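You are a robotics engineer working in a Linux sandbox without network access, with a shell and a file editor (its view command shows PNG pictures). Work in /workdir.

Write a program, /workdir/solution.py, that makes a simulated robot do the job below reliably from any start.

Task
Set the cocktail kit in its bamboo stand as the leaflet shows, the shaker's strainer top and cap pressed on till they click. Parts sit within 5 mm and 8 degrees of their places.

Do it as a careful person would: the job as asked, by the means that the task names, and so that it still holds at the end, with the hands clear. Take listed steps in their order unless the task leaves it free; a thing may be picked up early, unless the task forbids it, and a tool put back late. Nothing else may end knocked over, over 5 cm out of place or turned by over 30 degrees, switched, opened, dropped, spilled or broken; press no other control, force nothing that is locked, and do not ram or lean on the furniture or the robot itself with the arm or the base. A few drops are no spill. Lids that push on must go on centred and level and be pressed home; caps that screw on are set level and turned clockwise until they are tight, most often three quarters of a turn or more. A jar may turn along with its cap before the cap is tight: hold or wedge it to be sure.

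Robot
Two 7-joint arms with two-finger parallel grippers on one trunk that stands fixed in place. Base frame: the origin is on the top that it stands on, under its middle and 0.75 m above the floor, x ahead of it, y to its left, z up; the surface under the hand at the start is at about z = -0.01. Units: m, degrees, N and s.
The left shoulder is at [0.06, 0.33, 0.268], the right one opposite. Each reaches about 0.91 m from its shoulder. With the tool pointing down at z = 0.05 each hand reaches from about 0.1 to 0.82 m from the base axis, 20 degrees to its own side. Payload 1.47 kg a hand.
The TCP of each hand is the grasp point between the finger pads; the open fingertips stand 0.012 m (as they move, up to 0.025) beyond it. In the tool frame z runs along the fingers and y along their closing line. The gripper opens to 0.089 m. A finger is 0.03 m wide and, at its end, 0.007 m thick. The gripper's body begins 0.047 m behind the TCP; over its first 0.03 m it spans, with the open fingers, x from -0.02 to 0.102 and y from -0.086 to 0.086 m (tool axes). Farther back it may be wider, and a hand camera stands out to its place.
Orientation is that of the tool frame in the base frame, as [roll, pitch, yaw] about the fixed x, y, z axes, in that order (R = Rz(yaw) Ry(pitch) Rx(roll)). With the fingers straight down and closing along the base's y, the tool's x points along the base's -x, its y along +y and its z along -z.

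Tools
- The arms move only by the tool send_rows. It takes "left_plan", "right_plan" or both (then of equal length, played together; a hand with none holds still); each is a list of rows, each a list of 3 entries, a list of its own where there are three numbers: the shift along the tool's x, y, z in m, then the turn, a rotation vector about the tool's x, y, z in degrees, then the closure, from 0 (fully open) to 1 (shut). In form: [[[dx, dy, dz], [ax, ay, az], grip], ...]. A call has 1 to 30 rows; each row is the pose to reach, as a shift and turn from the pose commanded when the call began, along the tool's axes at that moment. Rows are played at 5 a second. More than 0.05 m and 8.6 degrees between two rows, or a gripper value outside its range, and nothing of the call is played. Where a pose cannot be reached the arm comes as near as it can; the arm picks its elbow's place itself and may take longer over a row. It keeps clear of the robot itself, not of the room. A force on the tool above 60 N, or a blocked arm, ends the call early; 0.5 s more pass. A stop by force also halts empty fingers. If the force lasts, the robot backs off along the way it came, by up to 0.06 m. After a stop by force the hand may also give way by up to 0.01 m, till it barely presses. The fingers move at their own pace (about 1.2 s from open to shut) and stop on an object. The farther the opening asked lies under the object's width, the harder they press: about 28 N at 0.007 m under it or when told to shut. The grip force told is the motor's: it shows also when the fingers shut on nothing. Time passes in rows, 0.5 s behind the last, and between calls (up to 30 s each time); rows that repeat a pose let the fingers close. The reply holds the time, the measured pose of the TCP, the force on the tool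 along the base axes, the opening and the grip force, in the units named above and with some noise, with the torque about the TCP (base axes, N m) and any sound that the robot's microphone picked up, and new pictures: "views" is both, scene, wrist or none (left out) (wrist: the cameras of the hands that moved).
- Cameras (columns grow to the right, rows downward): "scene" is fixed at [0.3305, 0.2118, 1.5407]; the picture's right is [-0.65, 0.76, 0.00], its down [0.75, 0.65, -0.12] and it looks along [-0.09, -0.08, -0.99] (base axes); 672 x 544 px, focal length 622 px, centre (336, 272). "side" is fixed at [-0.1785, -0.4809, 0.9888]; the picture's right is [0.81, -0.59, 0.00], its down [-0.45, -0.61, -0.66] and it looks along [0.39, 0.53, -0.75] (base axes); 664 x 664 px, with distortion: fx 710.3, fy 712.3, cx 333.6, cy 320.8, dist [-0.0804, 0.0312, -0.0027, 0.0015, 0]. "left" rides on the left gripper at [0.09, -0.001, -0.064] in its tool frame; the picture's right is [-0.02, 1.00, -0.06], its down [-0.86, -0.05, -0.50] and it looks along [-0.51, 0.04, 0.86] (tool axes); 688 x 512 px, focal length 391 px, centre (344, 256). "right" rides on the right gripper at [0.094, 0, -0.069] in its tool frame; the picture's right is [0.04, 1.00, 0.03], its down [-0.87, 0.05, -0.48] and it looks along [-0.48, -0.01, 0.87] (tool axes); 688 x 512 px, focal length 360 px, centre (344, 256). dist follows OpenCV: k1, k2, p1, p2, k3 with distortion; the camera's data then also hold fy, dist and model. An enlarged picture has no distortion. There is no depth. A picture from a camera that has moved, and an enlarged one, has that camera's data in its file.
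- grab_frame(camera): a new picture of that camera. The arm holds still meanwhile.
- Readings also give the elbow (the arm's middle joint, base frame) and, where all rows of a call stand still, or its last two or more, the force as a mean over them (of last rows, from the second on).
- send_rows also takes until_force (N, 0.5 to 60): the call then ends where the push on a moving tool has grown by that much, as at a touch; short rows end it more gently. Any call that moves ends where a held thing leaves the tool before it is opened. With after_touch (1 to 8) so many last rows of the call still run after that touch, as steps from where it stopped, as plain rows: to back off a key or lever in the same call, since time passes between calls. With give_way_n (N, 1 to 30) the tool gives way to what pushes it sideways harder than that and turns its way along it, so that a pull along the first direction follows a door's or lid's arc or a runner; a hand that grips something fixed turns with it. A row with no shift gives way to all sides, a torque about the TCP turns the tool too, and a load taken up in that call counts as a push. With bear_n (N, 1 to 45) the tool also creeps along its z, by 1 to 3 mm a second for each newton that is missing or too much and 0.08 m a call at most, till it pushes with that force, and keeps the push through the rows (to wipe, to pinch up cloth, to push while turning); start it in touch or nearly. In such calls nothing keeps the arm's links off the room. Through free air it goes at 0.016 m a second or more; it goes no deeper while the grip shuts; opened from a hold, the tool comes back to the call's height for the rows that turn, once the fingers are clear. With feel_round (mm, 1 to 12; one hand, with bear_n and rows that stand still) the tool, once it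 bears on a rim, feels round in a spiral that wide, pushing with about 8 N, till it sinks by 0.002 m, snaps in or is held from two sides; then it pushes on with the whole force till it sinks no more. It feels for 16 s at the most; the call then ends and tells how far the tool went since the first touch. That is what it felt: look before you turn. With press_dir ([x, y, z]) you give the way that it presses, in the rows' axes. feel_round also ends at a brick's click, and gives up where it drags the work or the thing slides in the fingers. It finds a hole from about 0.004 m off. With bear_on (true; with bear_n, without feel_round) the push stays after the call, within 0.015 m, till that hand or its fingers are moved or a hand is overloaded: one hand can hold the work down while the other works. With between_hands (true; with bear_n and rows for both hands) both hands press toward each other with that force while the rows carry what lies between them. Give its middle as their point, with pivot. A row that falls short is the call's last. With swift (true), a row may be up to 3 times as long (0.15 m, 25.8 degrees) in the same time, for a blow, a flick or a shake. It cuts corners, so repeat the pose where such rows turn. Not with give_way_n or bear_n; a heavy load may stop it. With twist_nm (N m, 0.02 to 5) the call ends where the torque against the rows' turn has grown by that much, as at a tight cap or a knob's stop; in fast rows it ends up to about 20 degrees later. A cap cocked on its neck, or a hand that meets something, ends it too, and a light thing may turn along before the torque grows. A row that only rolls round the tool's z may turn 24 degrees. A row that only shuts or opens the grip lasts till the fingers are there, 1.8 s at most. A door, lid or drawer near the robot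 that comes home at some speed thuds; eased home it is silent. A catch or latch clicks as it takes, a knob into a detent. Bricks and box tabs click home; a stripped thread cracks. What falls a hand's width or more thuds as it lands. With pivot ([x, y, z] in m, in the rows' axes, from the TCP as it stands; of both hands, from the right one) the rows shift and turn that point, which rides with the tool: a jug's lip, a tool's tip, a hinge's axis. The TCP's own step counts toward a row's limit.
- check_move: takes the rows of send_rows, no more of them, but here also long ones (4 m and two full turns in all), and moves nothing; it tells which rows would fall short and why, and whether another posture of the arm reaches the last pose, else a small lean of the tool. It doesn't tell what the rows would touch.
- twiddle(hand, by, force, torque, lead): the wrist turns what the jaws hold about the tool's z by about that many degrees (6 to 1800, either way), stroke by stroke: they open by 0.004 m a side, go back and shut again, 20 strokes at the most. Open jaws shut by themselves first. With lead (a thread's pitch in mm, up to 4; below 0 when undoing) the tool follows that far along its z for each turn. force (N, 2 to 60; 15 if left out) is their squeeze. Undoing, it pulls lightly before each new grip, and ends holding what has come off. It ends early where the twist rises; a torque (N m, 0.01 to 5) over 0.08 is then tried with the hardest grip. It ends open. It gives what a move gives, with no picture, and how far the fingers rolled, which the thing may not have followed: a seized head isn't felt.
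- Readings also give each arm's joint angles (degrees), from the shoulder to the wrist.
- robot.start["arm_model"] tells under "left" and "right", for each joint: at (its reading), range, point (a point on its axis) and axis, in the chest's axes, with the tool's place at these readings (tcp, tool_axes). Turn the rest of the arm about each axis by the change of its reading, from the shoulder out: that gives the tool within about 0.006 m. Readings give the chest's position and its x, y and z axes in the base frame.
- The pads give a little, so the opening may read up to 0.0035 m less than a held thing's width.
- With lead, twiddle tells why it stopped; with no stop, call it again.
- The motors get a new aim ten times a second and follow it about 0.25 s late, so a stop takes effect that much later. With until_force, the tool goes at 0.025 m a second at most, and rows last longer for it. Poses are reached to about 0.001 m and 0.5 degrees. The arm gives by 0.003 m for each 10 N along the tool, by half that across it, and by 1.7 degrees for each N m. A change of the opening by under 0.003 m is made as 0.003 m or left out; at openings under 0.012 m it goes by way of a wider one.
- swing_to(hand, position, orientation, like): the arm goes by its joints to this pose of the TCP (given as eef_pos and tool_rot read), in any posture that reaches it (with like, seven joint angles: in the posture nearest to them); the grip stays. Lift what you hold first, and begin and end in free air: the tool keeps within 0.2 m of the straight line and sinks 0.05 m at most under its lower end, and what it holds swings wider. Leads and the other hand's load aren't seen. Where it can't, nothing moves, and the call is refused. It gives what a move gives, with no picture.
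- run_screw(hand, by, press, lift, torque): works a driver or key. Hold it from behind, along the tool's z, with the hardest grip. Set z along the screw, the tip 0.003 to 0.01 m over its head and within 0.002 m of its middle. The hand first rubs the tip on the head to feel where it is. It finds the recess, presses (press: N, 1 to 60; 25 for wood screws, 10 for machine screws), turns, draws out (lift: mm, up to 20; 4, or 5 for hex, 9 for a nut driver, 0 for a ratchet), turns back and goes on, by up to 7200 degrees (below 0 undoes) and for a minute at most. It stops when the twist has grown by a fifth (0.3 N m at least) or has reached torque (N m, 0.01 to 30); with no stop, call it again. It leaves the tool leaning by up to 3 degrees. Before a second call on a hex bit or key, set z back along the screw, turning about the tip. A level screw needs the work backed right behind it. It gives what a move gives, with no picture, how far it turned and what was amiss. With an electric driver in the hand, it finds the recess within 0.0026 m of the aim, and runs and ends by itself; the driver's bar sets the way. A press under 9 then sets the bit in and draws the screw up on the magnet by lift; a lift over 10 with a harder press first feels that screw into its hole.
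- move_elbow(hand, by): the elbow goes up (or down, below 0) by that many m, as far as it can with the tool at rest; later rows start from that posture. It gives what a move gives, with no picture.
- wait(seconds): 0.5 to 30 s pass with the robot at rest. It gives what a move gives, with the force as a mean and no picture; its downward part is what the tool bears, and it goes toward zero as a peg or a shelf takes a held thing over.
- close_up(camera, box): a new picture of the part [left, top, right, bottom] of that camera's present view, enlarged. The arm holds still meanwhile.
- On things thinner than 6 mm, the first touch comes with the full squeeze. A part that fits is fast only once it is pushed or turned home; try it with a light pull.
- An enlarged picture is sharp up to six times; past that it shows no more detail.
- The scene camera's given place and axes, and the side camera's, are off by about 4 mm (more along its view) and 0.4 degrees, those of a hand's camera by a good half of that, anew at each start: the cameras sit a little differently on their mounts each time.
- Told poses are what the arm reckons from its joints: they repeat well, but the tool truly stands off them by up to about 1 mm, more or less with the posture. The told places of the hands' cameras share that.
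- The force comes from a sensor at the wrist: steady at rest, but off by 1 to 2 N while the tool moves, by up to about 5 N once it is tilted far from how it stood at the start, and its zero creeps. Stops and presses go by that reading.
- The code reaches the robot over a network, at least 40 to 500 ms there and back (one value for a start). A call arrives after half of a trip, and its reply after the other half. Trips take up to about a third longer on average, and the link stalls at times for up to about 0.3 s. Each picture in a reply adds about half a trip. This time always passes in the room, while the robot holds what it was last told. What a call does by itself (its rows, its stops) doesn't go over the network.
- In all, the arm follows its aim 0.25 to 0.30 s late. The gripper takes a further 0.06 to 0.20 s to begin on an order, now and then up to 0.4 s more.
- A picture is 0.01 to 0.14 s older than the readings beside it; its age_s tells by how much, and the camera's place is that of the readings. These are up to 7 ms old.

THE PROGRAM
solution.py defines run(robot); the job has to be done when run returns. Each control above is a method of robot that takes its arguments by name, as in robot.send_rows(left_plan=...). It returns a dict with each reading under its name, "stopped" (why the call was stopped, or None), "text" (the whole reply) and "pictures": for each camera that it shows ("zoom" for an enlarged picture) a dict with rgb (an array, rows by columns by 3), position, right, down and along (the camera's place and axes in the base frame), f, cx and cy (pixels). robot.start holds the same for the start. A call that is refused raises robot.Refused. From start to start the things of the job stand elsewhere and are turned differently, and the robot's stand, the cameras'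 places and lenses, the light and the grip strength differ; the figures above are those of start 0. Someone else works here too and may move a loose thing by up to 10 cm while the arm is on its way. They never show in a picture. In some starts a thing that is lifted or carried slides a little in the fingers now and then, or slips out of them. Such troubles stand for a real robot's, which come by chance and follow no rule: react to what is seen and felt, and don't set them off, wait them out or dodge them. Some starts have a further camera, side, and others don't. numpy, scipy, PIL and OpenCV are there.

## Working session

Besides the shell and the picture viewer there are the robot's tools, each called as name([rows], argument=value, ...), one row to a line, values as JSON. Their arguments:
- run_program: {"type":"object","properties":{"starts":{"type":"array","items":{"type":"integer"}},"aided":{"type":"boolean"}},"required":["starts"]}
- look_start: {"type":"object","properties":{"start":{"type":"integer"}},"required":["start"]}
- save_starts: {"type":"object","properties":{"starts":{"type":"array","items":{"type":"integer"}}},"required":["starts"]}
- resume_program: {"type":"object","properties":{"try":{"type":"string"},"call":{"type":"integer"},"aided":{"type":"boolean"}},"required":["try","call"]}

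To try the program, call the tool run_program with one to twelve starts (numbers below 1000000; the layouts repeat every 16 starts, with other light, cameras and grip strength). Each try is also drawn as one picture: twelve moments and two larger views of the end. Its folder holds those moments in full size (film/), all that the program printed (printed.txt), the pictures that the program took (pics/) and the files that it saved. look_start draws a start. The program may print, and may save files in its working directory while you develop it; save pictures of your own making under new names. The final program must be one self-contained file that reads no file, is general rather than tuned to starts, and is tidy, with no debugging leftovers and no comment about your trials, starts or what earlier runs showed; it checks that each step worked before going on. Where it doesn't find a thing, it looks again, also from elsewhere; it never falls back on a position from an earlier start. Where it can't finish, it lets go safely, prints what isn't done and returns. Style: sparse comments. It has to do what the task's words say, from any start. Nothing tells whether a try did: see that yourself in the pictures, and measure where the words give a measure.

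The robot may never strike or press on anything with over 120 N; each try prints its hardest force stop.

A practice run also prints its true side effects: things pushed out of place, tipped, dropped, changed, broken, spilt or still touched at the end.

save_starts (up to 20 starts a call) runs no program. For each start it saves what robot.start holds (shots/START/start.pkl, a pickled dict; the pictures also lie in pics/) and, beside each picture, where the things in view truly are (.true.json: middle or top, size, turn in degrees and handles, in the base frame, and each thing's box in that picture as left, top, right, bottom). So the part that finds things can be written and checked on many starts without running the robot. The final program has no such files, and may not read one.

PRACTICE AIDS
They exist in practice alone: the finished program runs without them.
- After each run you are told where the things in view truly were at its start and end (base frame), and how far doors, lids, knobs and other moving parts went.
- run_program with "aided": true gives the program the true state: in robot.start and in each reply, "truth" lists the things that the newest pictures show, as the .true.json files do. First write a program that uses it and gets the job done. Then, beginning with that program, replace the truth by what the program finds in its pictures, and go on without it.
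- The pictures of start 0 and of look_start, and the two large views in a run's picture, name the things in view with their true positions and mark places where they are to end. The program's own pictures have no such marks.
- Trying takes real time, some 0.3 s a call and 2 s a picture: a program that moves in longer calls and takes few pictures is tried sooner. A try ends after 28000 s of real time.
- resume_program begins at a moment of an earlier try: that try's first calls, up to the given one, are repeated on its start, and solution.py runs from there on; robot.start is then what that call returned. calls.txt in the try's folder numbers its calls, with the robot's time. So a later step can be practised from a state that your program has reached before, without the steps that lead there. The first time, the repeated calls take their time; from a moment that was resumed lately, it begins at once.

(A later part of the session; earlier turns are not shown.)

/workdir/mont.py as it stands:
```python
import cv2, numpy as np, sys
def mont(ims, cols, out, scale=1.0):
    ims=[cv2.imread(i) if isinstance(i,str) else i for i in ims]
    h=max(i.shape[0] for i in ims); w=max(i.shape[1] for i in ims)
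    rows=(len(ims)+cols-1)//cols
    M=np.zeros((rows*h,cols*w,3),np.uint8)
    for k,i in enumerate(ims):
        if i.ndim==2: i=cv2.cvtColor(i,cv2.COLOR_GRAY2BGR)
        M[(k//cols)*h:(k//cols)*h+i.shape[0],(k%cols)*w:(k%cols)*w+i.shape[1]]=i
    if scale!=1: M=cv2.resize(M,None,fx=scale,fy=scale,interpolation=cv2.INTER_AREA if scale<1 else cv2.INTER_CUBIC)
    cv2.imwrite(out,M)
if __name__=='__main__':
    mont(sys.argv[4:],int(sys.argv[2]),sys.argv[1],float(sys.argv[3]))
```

```bash
cd /workdir && sed -n 200,620p solution.py
```

```text
def beads(a, b, radius, spacing=1.0):
    """Balls (x, y, z, radius) that fill a capsule."""
    count = math.ceil(norm(np.subtract(b, a)) / (radius * spacing)) + 1
    return np.column_stack([np.linspace(a, b, count), np.full(count, radius)])


# Link, ends and radius of the right arm's capsules, with all joints at zero.
LIMBS = (
    (0, (0, 0, 0.04), (0, 0, 0.268), 0.05),
    (1, (0, 0.03, 0.268), (0, 0.068, 0.268), 0.055),
    (1, (0, 0.068, 0.31), (0, 0.062, 0.38), 0.054),
    (1, (0, 0.025, 0.41), (0, 0, 0.45), 0.054),
    (2, (0, 0, 0.49), (0.0525, 0, 0.561), 0.052),
    (3, (0.0525, -0.058, 0.561), (-0.005, -0.055, 0.655), 0.052),
    (3, (-0.025, -0.01, 0.675), (-0.025, 0, 0.76), 0.048),
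    (4, (-0.025, -0.03, 0.79), (-0.025, -0.055, 0.85), 0.037),
    (4, (-0.025, -0.05, 0.9), (-0.025, -0.05, 0.9), 0.043),
    (5, (-0.025, 0, 0.9036), (-0.101, 0, 0.88), 0.05),
    (5, (-0.101, 0, 0.92), (-0.101, 0, 0.99), 0.042),
)
MAST = np.vstack([
    beads((0, 0, 0.1), (-0.15, 0, 0.7), 0.03),
    beads((0, 0, 0.015), (0, 0, 0.045), 0.052),
    beads((-0.08, 0, 0.095), (0.04, 0, 0.095), 0.032),
    beads((-0.12, -0.03, 0.8), (-0.12, 0.03, 0.8), 0.075),
])
PALM = np.vstack([
    beads((0.005, -0.022, -0.069), (0.005, 0.022, -0.069), 0.028),
    beads((0.003, -0.02, -0.098), (0.003, 0.02, -0.098), 0.034),
    beads((0, -0.012, -0.13), (0, 0.012, -0.13), 0.039),
    beads((-0.042, 0, -0.108), (-0.042, 0, -0.088), 0.02),
    beads((0.045, 0, -0.112), (0.075, 0, -0.089), 0.012),
])
OPEN = 0.0888
NO_BALLS = np.zeros((0, 4))


def fingertip(width):
    """How far the fingertips stand beyond the TCP at this opening."""
    return math.sqrt(0.055 ** 2 - (width / 2 - 0.0089) ** 2) - 0.030


def fingers(width):
    y, z = width / 2, fingertip(width)
    finger = np.vstack([
        beads((-0.0115, y + 0.0037, z - 0.004), (0.0115, y + 0.0037, z - 0.004), 0.004, 2),
        beads((-0.0105, y + 0.005, z - 0.013), (0.0105, y + 0.005, z - 0.013), 0.0053, 2),
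        beads((-0.0095, y + 0.006, z - 0.023), (0.0095, y + 0.006, z - 0.023), 0.0062, 2),
        beads((-0.008, y + 0.0075, z - 0.034), (0.008, y + 0.0075, z - 0.034), 0.008, 2),
        [(0, y + 0.014, z - 0.046, 0.014), (0, y + 0.027, z - 0.06, 0.014),
         (0, y / 2 + 0.045, z / 2 - 0.078, 0.015)],
    ])
    return np.vstack([finger, finger * (1, -1, 1, 1)])


def place_balls(T, balls):
    """The balls moved by one pose or by a stack of poses."""
    centres = balls[:, :3] @ np.swapaxes(T[..., :3, :3], -1, -2) + T[..., None, :3, 3]
    return np.concatenate([centres, np.broadcast_to(balls[:, 3:], centres.shape[:-1] + (1,))], -1)


def ball_gap(a, b):
    """Least distance between two sets of balls, for each posture."""
    square = ((a[..., :3] ** 2).sum(-1)[..., :, None] + (b[..., :3] ** 2).sum(-1)[..., None, :]
              - 2 * a[..., :3] @ np.swapaxes(b[..., :3], -1, -2))
    return (np.sqrt(np.maximum(square, 0)) - a[..., :, None, 3] - b[..., None, :, 3]).min((-1, -2))


def box(low, high):
    return pose((np.add(low, high)) / 2), np.subtract(high, low) / 2, 0.0


def drum(radius, bottom, top):
    return pose((0, 0, (bottom + top) / 2)), vec(0, 0, (top - bottom) / 2), radius


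def place_solids(T, solids, scale=1.0):
    return [(T @ pose(P[:3, 3] * scale, P[:3, :3]), half * scale, radius * scale)
            for P, half, radius in solids]


class Room:
    """The table top with boxes and cylinders on it."""

    def __init__(self, floor, solids):
        self.floor = floor
        self.solids = [(inverse(P), half, radius) for P, half, radius in solids]

    def solid_distance(self, points, reach=0.13):
        flat = points.reshape(-1, 3)
        least = np.full(len(flat), reach)
        for back, half, radius in self.solids:
            out = np.abs(flat @ back[:3, :3].T + back[:3, 3]) - half
            near = np.flatnonzero((out[:, 0] < reach + radius) & (out[:, 1] < reach + radius) & (out[:, 2] < reach))
            out = out[near]
            side = np.hypot(*np.maximum(out[:, :2], 0).T) + np.minimum(out[:, :2].max(1), 0) - radius
            distance = (np.hypot(np.maximum(side, 0), np.maximum(out[:, 2], 0))
                        + np.minimum(np.maximum(side, out[:, 2]), 0))
            least[near] = np.minimum(least[near], distance)
        return least.reshape(points.shape[:-1])

    def shows(self, eye, points):
        way = points[:, None] + (eye - points)[:, None] * np.geomspace(0.012, 0.95, 36)[:, None]
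        return self.solid_distance(way, 0.01).min(1) > 0

    def clearance(self, balls):
        distance = np.minimum(self.solid_distance(balls[..., :3]), balls[..., 2] - self.floor)
        return (distance - balls[..., 3]).min(-1)


class Arm(Chain):
    """An arm with its shape, its camera and its present state."""

    def __init__(self, start, hand):
        super().__init__(start, hand)
        self.hand = hand
        self.base = self.points[0] * (1, 1, 0)
        self.mount = inverse(self.tool) @ camera_pose(start["pictures"][hand])
        mirror = (1, -1 if hand == "left" else 1, 1)
        zero = self.links(np.zeros(7))[0]
        groups = [(link, place_balls(inverse(zero[link]) @ pose(self.base), beads(a, b, r) * (*mirror, 1)))
                  for link, a, b, r in LIMBS]
        self.limbs = np.vstack([balls for _, balls in groups])
        self.link_of = np.concatenate([[link] * len(balls) for link, balls in groups])
        self.column = self.limbs[self.link_of == 0]
        self.palm = np.vstack([PALM, (*apply(self.mount, (0, 0, -0.013)), 0.02)])
        self.q, self.pose, self.aim = self.at, self.tool, self.tool
        self.width = self.opening = OPEN
        self.force = np.zeros(3)
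        self.load = NO_BALLS

    def hand_balls(self, widths=None):
        return np.vstack([self.palm] + [fingers(w) for w in widths or [self.width]])

    def shape(self, q, widths=None):
        """Balls of the links and of the hand, and the tool's pose, for each posture."""
        moves = self.links(q)
        own = moves[:, self.link_of]
        centres = (own[..., :3, :3] @ self.limbs[:, :3, None])[..., 0] + own[..., :3, 3]
        limbs = np.concatenate([centres, np.broadcast_to(self.limbs[:, 3:], centres.shape[:2] + (1,))], 2)
        tool = moves[:, 6] @ self.tool
        return limbs, place_balls(tool, self.hand_balls(widths)), tool

    def balls(self, q=None):
        limbs, hand, _ = self.shape(self.q if q is None else q)
        return np.concatenate([limbs, hand], 1).reshape(-1, 4)

    def bulk(self, q=None, load=None):
        """Balls of the arm and its load, over all the postures."""
        carried = place_balls(self.forward(self.q if q is None else q), self.load if load is None else load)
        return np.vstack([self.balls(q), carried.reshape(-1, 4)])

    def gaps(self, q, room, others, widths=None, load=None):
        """Clearances for each posture: hand to room, load to room, links to room, all to the robot."""
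        limbs, hand, tool = self.shape(q, widths)
        load = self.load if load is None else load
        carried = place_balls(tool, load)
        link = self.link_of
        far = np.concatenate([hand, carried], 1)
        moving = np.concatenate([limbs[:, link > 0], far], 1)
        robot = np.minimum.reduce([
            ball_gap(moving, np.vstack([MAST, others])),
            ball_gap(far, limbs[:, link < 4]),
            ball_gap(hand[:, len(self.palm) - 1:len(self.palm)], limbs[:, link == 4]),
            ball_gap(limbs[:, link > 3], limbs[:, link < 2]),
        ])
        return np.column_stack([
            room.clearance(hand), room.clearance(carried) if len(load) else np.ones(len(tool)),
            room.clearance(limbs[:, link > 0]), robot])

    def slack(self, q):
        """How far each posture is from the nearest joint stop."""
        return np.minimum(q - self.low, self.high - q).min(-1)


# ------------------------------------------------------------------- paths

JOINT_WEIGHT = vec(1.0, 1.0, 0.8, 0.8, 0.5, 0.5, 0.3)
JOINT_SLACK = 13 * DEG
TRAVEL_GAPS = vec(0.03, 0.03, 0.035, 0.03)
WORK_GAPS = vec(0.001, -1.0, 0.018, 0.014)
RANDOM = np.random.default_rng(0)


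def joint_distance(a, b):
    return np.linalg.norm((a - b) * JOINT_WEIGHT, axis=-1)


def seed_postures(arm, goals):
    """One random posture for each goal, most of them elbow-up and facing it."""
    count = len(goals)
    wrist = goals[:, :3, 3] - 0.25 * goals[:, :3, 2] - arm.base
    q = RANDOM.uniform(vec(-70, -50, -70, 50, -120, 10, -160), vec(70, 50, 70, 140, 120, 130, 160), (count, 7)) * DEG
    q[:, 0] += np.arctan2(wrist[:, 1], wrist[:, 0]) * arm.axes[0, 2]
    flipped = RANDOM.uniform(size=count) < 0.2
    q[flipped, 4:6] = wrap(q[flipped, 4:6] * (1, -1) + (math.pi, 0))
    return np.clip(q, arm.low + JOINT_SLACK, arm.high - JOINT_SLACK)


def follow(arm, tracks, room, others, widths=None, load=None, tries=6, start=None, entry=TRAVEL_GAPS, hint=None):
    """Postures that carry the tool along tracks of equally many poses.

    Gives (cost, track number, postures), the best first.
    """
    tracks = np.asarray(tracks)
    if start is None:
        index = np.repeat(np.arange(len(tracks)), tries)
        seeds = seed_postures(arm, tracks[index, 0])
        seeds[::tries] = arm.q
        if hint is not None:
            seeds[1::tries] = hint
        q, ok = arm.solve(tracks[index, 0], seeds, 40, JOINT_SLACK + 8 * DEG)
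    else:
        index = np.arange(len(tracks))
        q, ok = arm.solve(tracks[:, 0], np.tile(start, (len(tracks), 1)))
    slack = JOINT_SLACK if start is None else JOINT_SLACK / 2
    index, path = index[ok], q[ok, None]
    for k in range(1, tracks.shape[1]):
        if not len(index):
            return []
        q, ok = arm.solve(tracks[index, k], path[:, -1], 10)
        ok &= (arm.slack(q) > slack) & (np.abs(q - path[:, -1]).max(1) < 28 * DEG)
        index, path = index[ok], np.concatenate([path, q[:, None]], 1)[ok]
    cost = np.zeros(len(index))
    for k in reversed(range(tracks.shape[1])):
        if not len(index):
            return []
        q = path[:, k]
        gaps = np.vstack([arm.gaps(q[i:i + 64], room, others, widths, load) for i in range(0, len(q), 64)])
        agility = np.linalg.svd(arm.jacobian(q)[1], compute_uv=False)[:, -1]
        strain = (np.maximum(0.05 - gaps[:, 2:], 0).sum(1) * 50 + np.maximum(0.034 - gaps[:, 3], 0) * 250
                  + np.maximum(0.1 - agility, 0) * 30 + np.maximum(30 * DEG - arm.slack(q), 0) * 3
                  + np.maximum(np.abs(q[:, 1]) - 65 * DEG, 0) + 1.2 * (q[:, 5] < 0))
        ok = (gaps > (entry if k == 0 and start is None else WORK_GAPS)).all(1) & (agility > 0.03)
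        index, path, cost = index[ok], path[ok], np.maximum(cost, strain)[ok]
    cost += 0.35 * joint_distance(path[:, 0], arm.q)
    return [(cost[i], index[i], path[i]) for i in np.argsort(cost)]


def find_path(arm, goal, room, others, detour=False):
    """Postures to swing through on the way to the goal, or None."""
    ends = np.array([arm.q, goal])
    at_ends = np.minimum(arm.gaps(ends, room, others) - 0.004, TRAVEL_GAPS)

    def clear(q):
        ease = 0.06 * joint_distance(q[:, None], ends)[:, :, None]
        need = np.minimum((at_ends + ease).min(1), TRAVEL_GAPS)
        return (arm.gaps(q, room, others) > need).all(1)

    def advance(a, b):
        steps = np.linspace(a, b, math.ceil(joint_distance(a, b) / 0.05) + 2)[1:]
        reached = a
        for i in range(0, len(steps), 10):
            ok = clear(steps[i:i + 10])
            if not ok.all():
                return steps[i + ok.argmin() - 2] if i + ok.argmin() > 1 else a
            reached = steps[i:i + 10][-1]
        return reached

    def joined(a, b):
        return np.allclose(advance(a, b), b)

    def branch(tree, i):
        return [] if i is None else branch(tree, tree[i][1]) + [tree[i][0]]

    def grow(tree, target):
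        i = int(joint_distance(np.array([q for q, _ in tree]), target).argmin())
        tree.append((advance(tree[i][0], target), i))
        return tree[-1][0]

    def stray(vias):
        """How far a load is taken beyond its ends on the way through each via."""
        spots = arm.forward(ends)[:, :3, 3]
        way = [arm.forward(end + share * (vias - end))[:, :3, 3] for end in ends for share in (0.33, 0.67, 1)]
        return np.linalg.norm(way - spots[:, None, None], axis=3).mean(0).max(0) - norm(spots[1] - spots[0]) / 2

    middle = ends.mean(0, keepdims=True)
    if not detour and joined(*ends) and (not len(arm.load) or stray(middle)[0] < 0.06):
        return [goal]
    low, high = arm.low + JOINT_SLACK, arm.high - JOINT_SLACK
    share = RANDOM.uniform(0, 1, (300, 1))
    spread = RANDOM.normal(size=(300, 7)) * RANDOM.uniform(0.1, 0.7, (300, 1))
    vias = np.vstack([middle, np.clip(ends[0] + share * (ends[1] - ends[0]) + spread, low, high)])
    vias = vias[clear(vias)]
    lengths = joint_distance(vias[:, None], ends).sum(1) + detour * RANDOM.uniform(0, 5, len(vias))
    if len(arm.load):
        lengths += 12 * stray(vias)
    for via in vias[np.argsort(lengths)][:80]:
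        if joined(ends[0], via) and joined(goal, via):
            return [via, goal]
    trees = [[(ends[0], None)], [(ends[1], None)]]
    for k in range(700):
        target = np.clip(ends[RANDOM.integers(2)] + RANDOM.normal(size=7) * RANDOM.uniform(0.2, 1.4), low, high)
        tip = grow(trees[k % 2], target)
        if np.allclose(grow(trees[1 - k % 2], tip), tip):
            nodes = branch(trees[0], -1) + branch(trees[1], -1)[::-1]
            path, i = [], 0
            while i < len(nodes) - 1:
                i = next(j for j in range(len(nodes) - 1, i, -1) if j == i + 1 or joined(nodes[i], nodes[j]))
                path.append(nodes[i])
            return path
    return None


def short_swings(arm, a, b):
    """Splits a swing till the tool keeps near the straight line in each piece."""
    way = arm.forward(np.linspace(a, b, 13))[:, :3, 3]
    bulge = np.linalg.norm(way - np.linspace(way[0], way[-1], 13), axis=1).max()
    if bulge < 0.13 and way[:, 2].min() > min(way[0, 2], way[-1, 2]) - 0.03 and np.abs(b - a).max() < 170 * DEG:
        return [b]
    middle = (a + b) / 2
    return short_swings(arm, a, middle) + short_swings(arm, middle, b)


# ---------------------------------------------------------------- pictures

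OPPONENT_COLOURS = np.array([(0.58, 0.58, 0.58), (0.7, 0, -0.7), (0.41, -0.82, 0.41)], np.float32)


def camera_pose(picture):
    u, _, vt = np.linalg.svd(np.column_stack([picture["right"], picture["down"], picture["along"]]))
    return pose(picture["position"], u @ vt)


class View:
    """A picture without lens distortion, with its camera."""

    def __init__(self, camera, picture, fix=np.eye(4), screens=NO_BALLS):
        self.camera = camera
        self.told = camera_pose(picture)
        self.pose = self.told @ fix
        self.f, self.centre = float(picture["f"]), vec(picture["cx"], picture["cy"]) - 0.5
        self.rgb = np.ascontiguousarray(picture["rgb"], np.uint8)
        if picture.get("dist") is not None:
            wanted = np.array([[self.f, 0, self.centre[0]], [0, self.f, self.centre[1]], [0, 0, 1]])
            lens = wanted.copy()
            lens[1, 1] = picture.get("fy", self.f)
            self.rgb = cv2.undistort(self.rgb, lens, np.array(picture["dist"], float), None, wanted)
        self.size = vec(*self.rgb.shape[1::-1])
        self.screens = screens
        self.heeded = np.ones(self.rgb.shape[:2], np.uint8)

    @property
    def eye(self):
        return self.pose[:3, 3]

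    def project(self, points):
        local = (np.asarray(points) - self.eye) @ self.pose[:3, :3]
        return self.centre + self.f * local[..., :2] / np.maximum(local[..., 2:], 1e-4)

    def whole_pixels(self, points):
        return np.clip(self.project(points), -1e4, 1e4).round().astype(np.int32)

    def rays(self, pixels):
        flat = (np.asarray(pixels, float) - self.centre) / self.f
        return unit(flat @ self.pose[:3, :2].T + self.pose[:3, 2])

    def on_level(self, pixels, z):
        rays = self.rays(pixels)
        return self.eye + rays * (z - self.eye[2]) / np.minimum(rays[..., 2:], -1e-3)

    def inside(self, pixels, border=2):
        return ((pixels >= border) & (pixels <= self.size - 1 - border)).all(-1)

    def pixel_size(self, point):
        return max((point - self.eye) @ self.pose[:3, 2], 0.02) / self.f

    def shows(self, points):
        return self.inside(self.project(points), 3) & ~screened(self.eye, points, self.screens)

    def ignore(self, thing):
        """Keeps later fits off the edges of a thing whose place is known."""
        cv2.polylines(self.heeded, list(self.whole_pixels(thing.dashes(self.eye))), False, 0, 2)

    @functools.lru_cache(maxsize=8)
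    def slopes(self, blur):
        """Colour gradients in x and y, in units of the picture's grain."""
        tones = np.sqrt(self.rgb.astype(np.float32) + 8) @ OPPONENT_COLOURS.T
        tones = np.dstack([cv2.GaussianBlur(tones[..., k], (0, 0), blur * (1.4 if k else 1)) for k in range(3)])
        gx, gy = (cv2.Scharr(tones, cv2.CV_32F, dx, 1 - dx) / 32 for dx in (1, 0))
        grain = np.percentile(np.hypot(gx[::3, ::3], gy[::3, ::3]), 40, axis=(0, 1)) + 0.012 / blur
        return gx / grain.astype(np.float32), gy / grain.astype(np.float32)

    def free(self):
        """A mask of the pixels in which the robot does not hide the table."""
        pixels = np.dstack(np.meshgrid(*(np.arange(2, side, 4) for side in self.size)))
        shown = ~screened(self.eye, self.on_level(pixels, 0.02), self.screens)
        return cv2.resize(shown.astype(np.uint8), self.rgb.shape[1::-1])

    def edgels(self):
        """The pixels on edges, with each edge's direction and strength, the strongest last."""
        gx, gy = self.slopes(0.7)
        a, b = (cv2.GaussianBlur(m.sum(2), (0, 0), 0.6) for m in (gx * gx - gy * gy, 2 * gx * gy))
        power = np.hypot(a, b)
        rows, columns = np.nonzero(power > 14)
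        angle = np.arctan2(b[rows, columns], a[rows, columns]) / 2
        across, pixels = np.column_stack([np.cos(angle), np.sin(angle)]), np.column_stack([columns, rows])
        own, before, behind = (ndimage.map_coordinates(power, (pixels + k * across).T[::-1], order=1)
                               for k in (0, -1, 1))
        ridge = np.flatnonzero((own > before) & (own >= behind))
        ridge = ridge[np.argsort(own[ridge])]
        return pixels[ridge], across[ridge, ::-1] * (1, -1), own[ridge] / (own[ridge] + 30)


def screened(eye, points, balls):
    """Which points the balls hide from the eye."""
    centres = balls[:, :3] - eye
    apart = np.linalg.norm(centres, axis=1) > balls[:, 3] + 0.012
    centres, radii = centres[apart], balls[apart, 3] + 1.5 * MM
    offsets = points - eye
    depth = unit(offsets) @ centres.T
    before = (depth > 0) & (depth < np.linalg.norm(offsets, axis=-1)[..., None] + radii)
    return (before & ((centres ** 2).sum(1) - depth ** 2 < radii ** 2)).any(-1)


def sample(image, pixels):
    pixels = np.asarray(pixels, np.float32)
    return cv2.remap(image, pixels[..., 0], pixels[..., 1], cv2.INTER_LINEAR, borderMode=cv2.BORDER_CONSTANT)
```

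```bash
cd /workdir && cp solution.py final_v2.py
```

```text
(no output)
```

run_program(starts=[176,177,178,179,180,181,182,183])

```text
start 176: the program ran to its end; ended at 540 s after 321 calls; force stops 0; side effects: none; picture: runs/028_start176/film.png
truly, at the start (base frame, m): bamboo stand middle [0.273, 0.075, 0.014], turned -85.0 degrees; shaker tin middle [0.45, -0.045, 0.042], turned 96.0 degrees; copper jigger middle [0.144, 0.208, 0.033], turned 58.0 degrees; muddler middle [0.297, -0.181, 0.013], turned -81.0 degrees; bar spoon middle [0.314, -0.229, 0.006], turned -81.0 degrees; cocktail strainer middle [0.316, -0.298, 0.01], turned -86.0 degrees; flat bottle opener middle [0.347, -0.391, 0.005], turned -63.0 degrees; strainer top middle [0.263, 0.396, 0.016], turned 72.0 degrees; shaker cap middle [0.418, 0.231, 0.002], turned 168.0 degrees; tool rest middle [0.324, -0.28, 0.001], turned -81.0 degrees; leaflet middle [0.555, 0.395, 0.127], turned -83.0 degrees
truly, at the end (base frame, m): bamboo stand middle [0.273, 0.075, 0.014], turned -85.0 degrees; shaker tin middle [0.265, 0.167, 0.059], turned 147.0 degrees; copper jigger middle [0.246, 0.094, 0.067], turned -4.0 degrees; muddler middle [0.301, 0.099, 0.088], turned 79.0 degrees; bar spoon middle [0.303, 0.049, 0.104], turned -86.0 degrees; cocktail strainer middle [0.304, -0.016, 0.078], turned -85.0 degrees; flat bottle opener middle [0.251, 0.001, 0.083], turned -84.0 degrees; strainer top middle [0.265, 0.167, 0.129], turned 33.0 degrees; shaker cap middle [0.265, 0.167, 0.152], turned 150.0 degrees
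The kit is set.

start 177: the program ran to its end; ended at 599 s after 347 calls; force stops 0; side effects: none; picture: runs/028_start177/film.png
truly, at the start (base frame, m): bamboo stand middle [0.453, 0.006, 0.017], turned 160.0 degrees; shaker tin middle [0.29, 0.135, 0.046], turned 104.0 degrees; copper jigger middle [0.29, 0.41, 0.038], turned 129.0 degrees; muddler middle [0.307, -0.161, 0.017], turned -96.0 degrees; bar spoon middle [0.314, -0.217, 0.01], turned -96.0 degrees; cocktail strainer middle [0.304, -0.289, 0.014], turned -96.0 degrees; flat bottle opener middle [0.293, -0.376, 0.009], turned -87.0 degrees; strainer top middle [0.136, 0.062, 0.02], turned 36.0 degrees; shaker cap middle [0.298, 0.231, 0.005], turned 42.0 degrees; tool rest middle [0.307, -0.269, 0.005], turned -96.0 degrees; leaflet middle [0.568, 0.448, 0.127], turned -96.0 degrees
truly, at the end (base frame, m): bamboo stand middle [0.453, 0.006, 0.017], turned 160.0 degrees; shaker tin middle [0.545, -0.027, 0.065], turned 38.0 degrees; copper jigger middle [0.482, 0.022, 0.072], turned -140.0 degrees; muddler middle [0.464, -0.03, 0.095], turned -117.0 degrees; bar spoon middle [0.414, -0.013, 0.11], turned 160.0 degrees; cocktail strainer middle [0.355, 0.016, 0.084], turned 163.0 degrees; flat bottle opener middle [0.395, 0.057, 0.09], turned 159.0 degrees; strainer top middle [0.545, -0.027, 0.136], turned -119.0 degrees; shaker cap middle [0.545, -0.027, 0.16], turned -1.0 degrees
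The kit is set.

start 178: the program ran to its end; ended at 568 s after 362 calls; force stops 0; side effects: none; picture: runs/028_start178/film.png
truly, at the start (base frame, m): bamboo stand middle [0.243, 0.102, 0.02], turned -4.0 degrees; shaker tin middle [0.262, -0.084, 0.046], turned -52.0 degrees; copper jigger middle [0.222, 0.399, 0.038], turned -90.0 degrees; muddler middle [0.433, -0.184, 0.019], turned -84.0 degrees; bar spoon middle [0.449, -0.231, 0.013], turned -84.0 degrees; cocktail strainer middle [0.458, -0.289, 0.016], turned -87.0 degrees; flat bottle opener middle [0.473, -0.381, 0.012], turned -91.0 degrees; strainer top middle [0.206, 0.283, 0.021], turned 108.0 degrees; shaker cap middle [0.287, 0.292, 0.008], turned -2.0 degrees; leaflet middle [0.58, 0.261, 0.132], turned -84.0 degrees; tool rest middle [0.453, -0.279, 0.008], turned -84.0 degrees
truly, at the end (base frame, m): bamboo stand middle [0.243, 0.102, 0.02], turned -4.0 degrees; shaker tin middle [0.154, 0.109, 0.063], turned -37.0 degrees; copper jigger middle [0.221, 0.08, 0.07], turned -25.0 degrees; muddler middle [0.223, 0.132, 0.091], turned 93.0 degrees; bar spoon middle [0.272, 0.125, 0.105], turned -4.0 degrees; cocktail strainer middle [0.333, 0.117, 0.08], turned -4.0 degrees; flat bottle opener middle [0.307, 0.073, 0.086], turned -4.0 degrees; strainer top middle [0.154, 0.109, 0.129], turned 78.0 degrees; shaker cap middle [0.154, 0.109, 0.151], turned 85.0 degrees
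The shaker tin: it is not where it was.
The kit is set.

start 179: the program ran to its end; ended at 803 s after 416 calls; force stops 0; side effects: none; picture: runs/028_start179/film.png
truly, at the start (base frame, m): bamboo stand middle [0.416, -0.028, 0.023], turned -153.0 degrees; shaker tin middle [0.463, -0.229, 0.051], turned 92.0 degrees; copper jigger middle [0.554, -0.142, 0.042], turned 40.0 degrees; muddler middle [0.258, 0.034, 0.022], turned 98.0 degrees; bar spoon middle [0.238, 0.082, 0.016], turned 98.0 degrees; cocktail strainer middle [0.221, 0.158, 0.019], turned 97.0 degrees; flat bottle opener middle [0.215, 0.236, 0.014], turned 103.0 degrees; strainer top middle [0.205, -0.146, 0.025], turned -142.0 degrees; shaker cap middle [0.346, -0.321, 0.011], turned -109.0 degrees; tool rest middle [0.232, 0.132, 0.011], turned 98.0 degrees
truly, at the end (base frame, m): bamboo stand middle [0.416, -0.028, 0.023], turned -153.0 degrees; shaker tin middle [0.498, 0.014, 0.068], turned 54.0 degrees; copper jigger middle [0.422, 0.004, 0.075], turned 88.0 degrees; muddler middle [0.449, -0.044, 0.097], turned 13.0 degrees; bar spoon middle [0.402, -0.064, 0.112], turned -152.0 degrees; cocktail strainer middle [0.345, -0.09, 0.086], turned -153.0 degrees; flat bottle opener middle [0.341, -0.036, 0.092], turned -151.0 degrees; strainer top middle [0.498, 0.014, 0.136], turned -118.0 degrees; shaker cap middle [0.498, 0.014, 0.159], turned 8.0 degrees
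The strainer top: it is not where it was.
The strainer top: it slipped out of the fingers.
The kit is set.

start 180: the program ran to its end; ended at 580 s after 309 calls; force stops 0; side effects: none; picture: runs/028_start180/film.png
truly, at the start (base frame, m): bamboo stand middle [0.252, 0.083, 0.023], turned -9.0 degrees; shaker tin middle [0.436, 0.3, 0.051], turned -96.0 degrees; copper jigger middle [0.344, 0.296, 0.042], turned -43.0 degrees; muddler middle [0.326, -0.159, 0.022], turned -128.0 degrees; bar spoon middle [0.304, -0.206, 0.015], turned -128.0 degrees; cocktail strainer middle [0.26, -0.261, 0.019], turned -128.0 degrees; flat bottle opener middle [0.208, -0.318, 0.014], turned -142.0 degrees; strainer top middle [0.287, 0.431, 0.025], turned -69.0 degrees; shaker cap middle [0.23, 0.227, 0.011], turned -51.0 degrees; leaflet middle [0.628, 0.29, 0.14], turned -96.0 degrees; tool rest middle [0.272, -0.246, 0.01], turned -128.0 degrees
truly, at the end (base frame, m): bamboo stand middle [0.252, 0.083, 0.023], turned -9.0 degrees; shaker tin middle [0.16, 0.097, 0.068], turned -172.0 degrees; copper jigger middle [0.227, 0.061, 0.076], turned 107.0 degrees; muddler middle [0.236, 0.116, 0.097], turned 88.0 degrees; bar spoon middle [0.286, 0.104, 0.113], turned -8.0 degrees; cocktail strainer middle [0.348, 0.091, 0.087], turned -9.0 degrees; flat bottle opener middle [0.317, 0.045, 0.092], turned -9.0 degrees; strainer top middle [0.16, 0.097, 0.137], turned -123.0 degrees; shaker cap middle [0.16, 0.097, 0.161], turned -57.0 degrees
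The kit is set.

start 181: the program ran to its end; ended at 728 s after 373 calls; force stops 0; side effects: none; picture: runs/028_start181/film.png
truly, at the start (base frame, m): bamboo stand middle [0.23, 0.118, 0.018], turned 178.0 degrees; shaker tin middle [0.469, 0.121, 0.047], turned 119.0 degrees; copper jigger middle [0.574, 0.193, 0.039], turned -85.0 degrees; muddler middle [0.282, -0.088, 0.017], turned -102.0 degrees; bar spoon middle [0.283, -0.143, 0.01], turned -102.0 degrees; cocktail strainer middle [0.257, -0.218, 0.014], turned -87.0 degrees; flat bottle opener middle [0.246, -0.307, 0.009], turned -119.0 degrees; strainer top middle [0.221, 0.324, 0.02], turned -126.0 degrees; shaker cap middle [0.317, 0.285, 0.005], turned -27.0 degrees; tool rest middle [0.271, -0.196, 0.005], turned -102.0 degrees; leaflet middle [0.658, 0.439, 0.117], turned -92.0 degrees
truly, at the end (base frame, m): bamboo stand middle [0.23, 0.118, 0.018], turned 178.0 degrees; shaker tin middle [0.329, 0.115, 0.066], turned 118.0 degrees; copper jigger middle [0.254, 0.144, 0.074], turned -87.0 degrees; muddler middle [0.252, 0.087, 0.097], turned 4.0 degrees; bar spoon middle [0.198, 0.088, 0.113], turned 178.0 degrees; cocktail strainer middle [0.13, 0.098, 0.086], turned 179.0 degrees; flat bottle opener middle [0.156, 0.15, 0.092], turned -2.0 degrees; strainer top middle [0.329, 0.115, 0.139], turned -104.0 degrees; shaker cap middle [0.329, 0.115, 0.164], turned -98.0 degrees
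The kit is set.

start 182: the program ran to its end; ended at 512 s after 311 calls; force stops 0; side effects: none; picture: runs/028_start182/film.png
truly, at the start (base frame, m): bamboo stand middle [0.227, -0.027, 0.014], turned 60.0 degrees; shaker tin middle [0.404, 0.106, 0.042], turned 42.0 degrees; copper jigger middle [0.298, 0.222, 0.034], turned 172.0 degrees; muddler middle [0.252, -0.256, 0.014], turned -68.0 degrees; bar spoon middle [0.282, -0.298, 0.007], turned -68.0 degrees; cocktail strainer middle [0.306, -0.356, 0.011], turned -73.0 degrees; flat bottle opener middle [0.35, -0.434, 0.006], turned -73.0 degrees; strainer top middle [0.112, 0.204, 0.016], turned 75.0 degrees; shaker cap middle [0.367, 0.325, 0.003], turned -95.0 degrees; tool rest middle [0.3, -0.344, 0.002], turned -68.0 degrees; leaflet middle [0.596, 0.251, 0.131], turned -94.0 degrees
truly, at the end (base frame, m): bamboo stand middle [0.227, -0.027, 0.014], turned 60.0 degrees; shaker tin middle [0.18, -0.106, 0.059], turned -10.0 degrees; copper jigger middle [0.237, -0.058, 0.066], turned -151.0 degrees; muddler middle [0.191, -0.03, 0.087], turned -135.0 degrees; bar spoon middle [0.216, 0.013, 0.102], turned 60.0 degrees; cocktail strainer middle [0.253, 0.063, 0.077], turned 59.0 degrees; flat bottle opener middle [0.283, 0.02, 0.082], turned 59.0 degrees; strainer top middle [0.18, -0.106, 0.126], turned 135.0 degrees; shaker cap middle [0.18, -0.106, 0.149], turned -125.0 degrees
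The kit is set.

start 183: the program ran to its end; ended at 687 s after 408 calls; force stops 0; side effects: kit tin on the floor; picture: runs/028_start183/film.png
truly, at the start (base frame, m): bamboo stand middle [0.301, -0.007, 0.017], turned -45.0 degrees; shaker tin middle [0.22, 0.42, 0.044], turned -33.0 degrees; copper jigger middle [0.194, 0.278, 0.036], turned 5.0 degrees; muddler middle [0.229, -0.189, 0.016], turned -69.0 degrees; bar spoon middle [0.257, -0.23, 0.01], turned -69.0 degrees; cocktail strainer middle [0.282, -0.297, 0.014], turned -84.0 degrees; flat bottle opener middle [0.299, -0.367, 0.009], turned -83.0 degrees; strainer top middle [0.356, 0.334, 0.019], turned -17.0 degrees; shaker cap middle [0.243, 0.188, 0.006], turned 179.0 degrees; leaflet middle [0.624, 0.232, 0.131], turned -91.0 degrees; tool rest middle [0.273, -0.276, 0.005], turned -69.0 degrees
truly, at the end (base frame, m): bamboo stand middle [0.301, -0.007, 0.017], turned -45.0 degrees; copper jigger middle [0.269, -0.01, 0.068], turned 71.0 degrees; muddler middle [0.307, 0.028, 0.088], turned 119.0 degrees; bar spoon middle [0.338, -0.009, 0.103], turned -45.0 degrees; cocktail strainer middle [0.379, -0.055, 0.078], turned -45.0 degrees; flat bottle opener middle [0.33, -0.073, 0.084], turned 134.0 degrees; strainer top middle [0.356, 0.334, 0.019], turned -17.0 degrees; shaker cap middle [0.243, 0.188, 0.006], turned 179.0 degrees
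The shaker tin: it slipped out of the fingers.
The shaker tin: no hand can get at it.
The shaker tin: it was not found.
The shaker tin: it was not found.
Not done: shaker tin, strainer top, shaker cap.
```

```bash
cd /workdir; sed -n 45,100p runs/028_start183/calls.txt | tr '\n' ';'; ls runs/028_start183/pics/*.png | sed 's/.*\///' | sort -n | sed -n 1,50p | tr '\n' ' '; ls runs/028_start183/film
```

```text
45 65.1 s swing_to;46 65.2 s close_up;47 65.4 s close_up;48 85.9 s send_rows;49 88.1 s swing_to;50 88.3 s close_up;51 89.6 s send_rows;52 89.7 s close_up;53 92.6 s send_rows;54 94.2 s send_rows;55 96.2 s send_rows;56 98.8 s wait;57 100.4 s swing_to;58 101.5 s wait;59 101.6 s close_up;60 104.9 s swing_to;61 106.0 s wait;62 106.1 s close_up;63 110.3 s swing_to;64 112.9 s swing_to;65 115.4 s swing_to;66 116.5 s wait;67 116.6 s close_up;68 117.8 s wait;69 118.0 s close_up;70 120.5 s swing_to;71 123.0 s swing_to;72 123.1 s close_up;73 123.3 s close_up;74 139.3 s wait;75 141.6 s swing_to;76 142.7 s wait;77 142.8 s close_up;78 146.6 s swing_to;79 147.7 s wait;80 147.8 s close_up;81 150.4 s swing_to;82 150.6 s close_up;83 150.8 s close_up;84 158.3 s swing_to;85 159.4 s wait;86 159.5 s grab_frame;87 161.5 s swing_to;88 162.6 s wait;89 162.7 s grab_frame;90 164.1 s swing_to;91 165.2 s wait;92 165.3 s grab_frame;93 167.1 s swing_to;94 169.7 s swing_to;95 170.8 s wait;96 170.9 s grab_frame;97 173.3 s swing_to;98 174.4 s wait;99 174.5 s grab_frame;100 176.0 s swing_to;000_left.png 000_right.png 000_scene.png 000_side.png 006_scene.png 007_right.png 008_left.png 009_side.png 013_left.png 016_left.png 020_left.png 025_right.png 028_right.png 032_right.png 038_zoom.png 042_zoom.png 048_zoom.png 051_zoom.png 055_zoom.png 056_zoom.png 060_zoom.png 062_zoom.png 071_zoom.png 075_zoom.png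 081_zoom.png 083_zoom.png 087_zoom.png 088_zoom.png 093_zoom.png 097_zoom.png 099_zoom.png 100_zoom.png 104_left.png 107_left.png 110_left.png 115_right.png 118_right.png 122_right.png 124_scene.png 125_side.png 129_zoom.png 133_zoom.png 136_zoom.png 137_zoom.png 140_left.png 144_left.png 147_left.png 151_right.png 155_right.png 158_right.png 00_0s.png
01_22s.png
02_64s.png
03_105s.png
04_147s.png
05_179s.png
06_249s.png
07_313s.png
08_387s.png
09_477s.png
10_645s.png
11_687s.png
```

View /workdir/runs/028_start183/film.png

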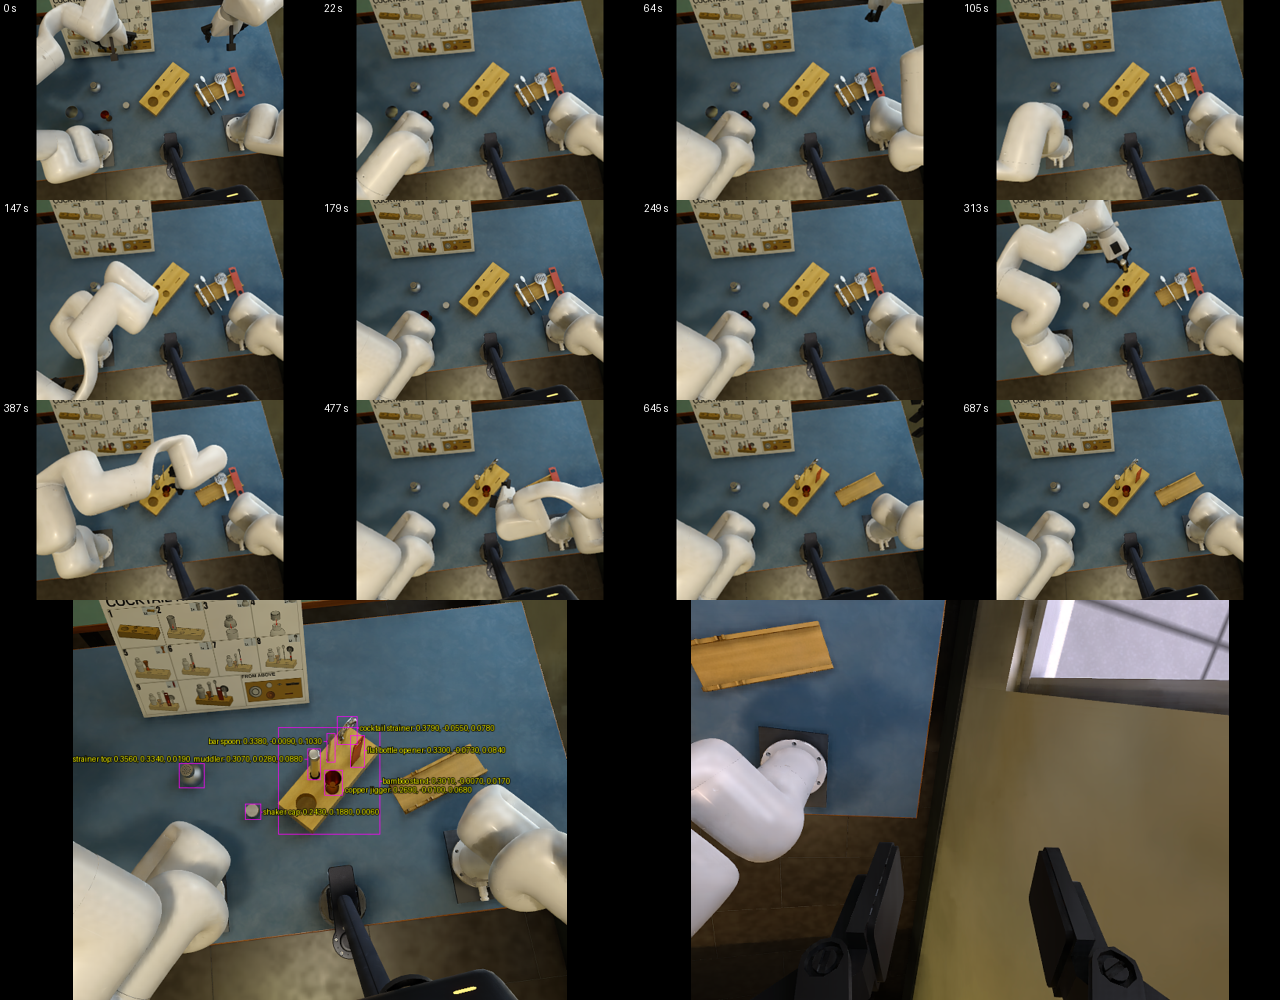

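```bash
cd /workdir && P=runs/028_start183/pics; python3 mont.py v/m.png 4 0.65 $P/062_zoom.png $P/071_zoom.png $P/075_zoom.png $P/081_zoom.png $P/083_zoom.png $P/087_zoom.png $P/088_zoom.png $P/093_zoom.png $P/097_zoom.png $P/099_zoom.png $P/100_zoom.png $P/107_left.png
```

```text
(no output)
```

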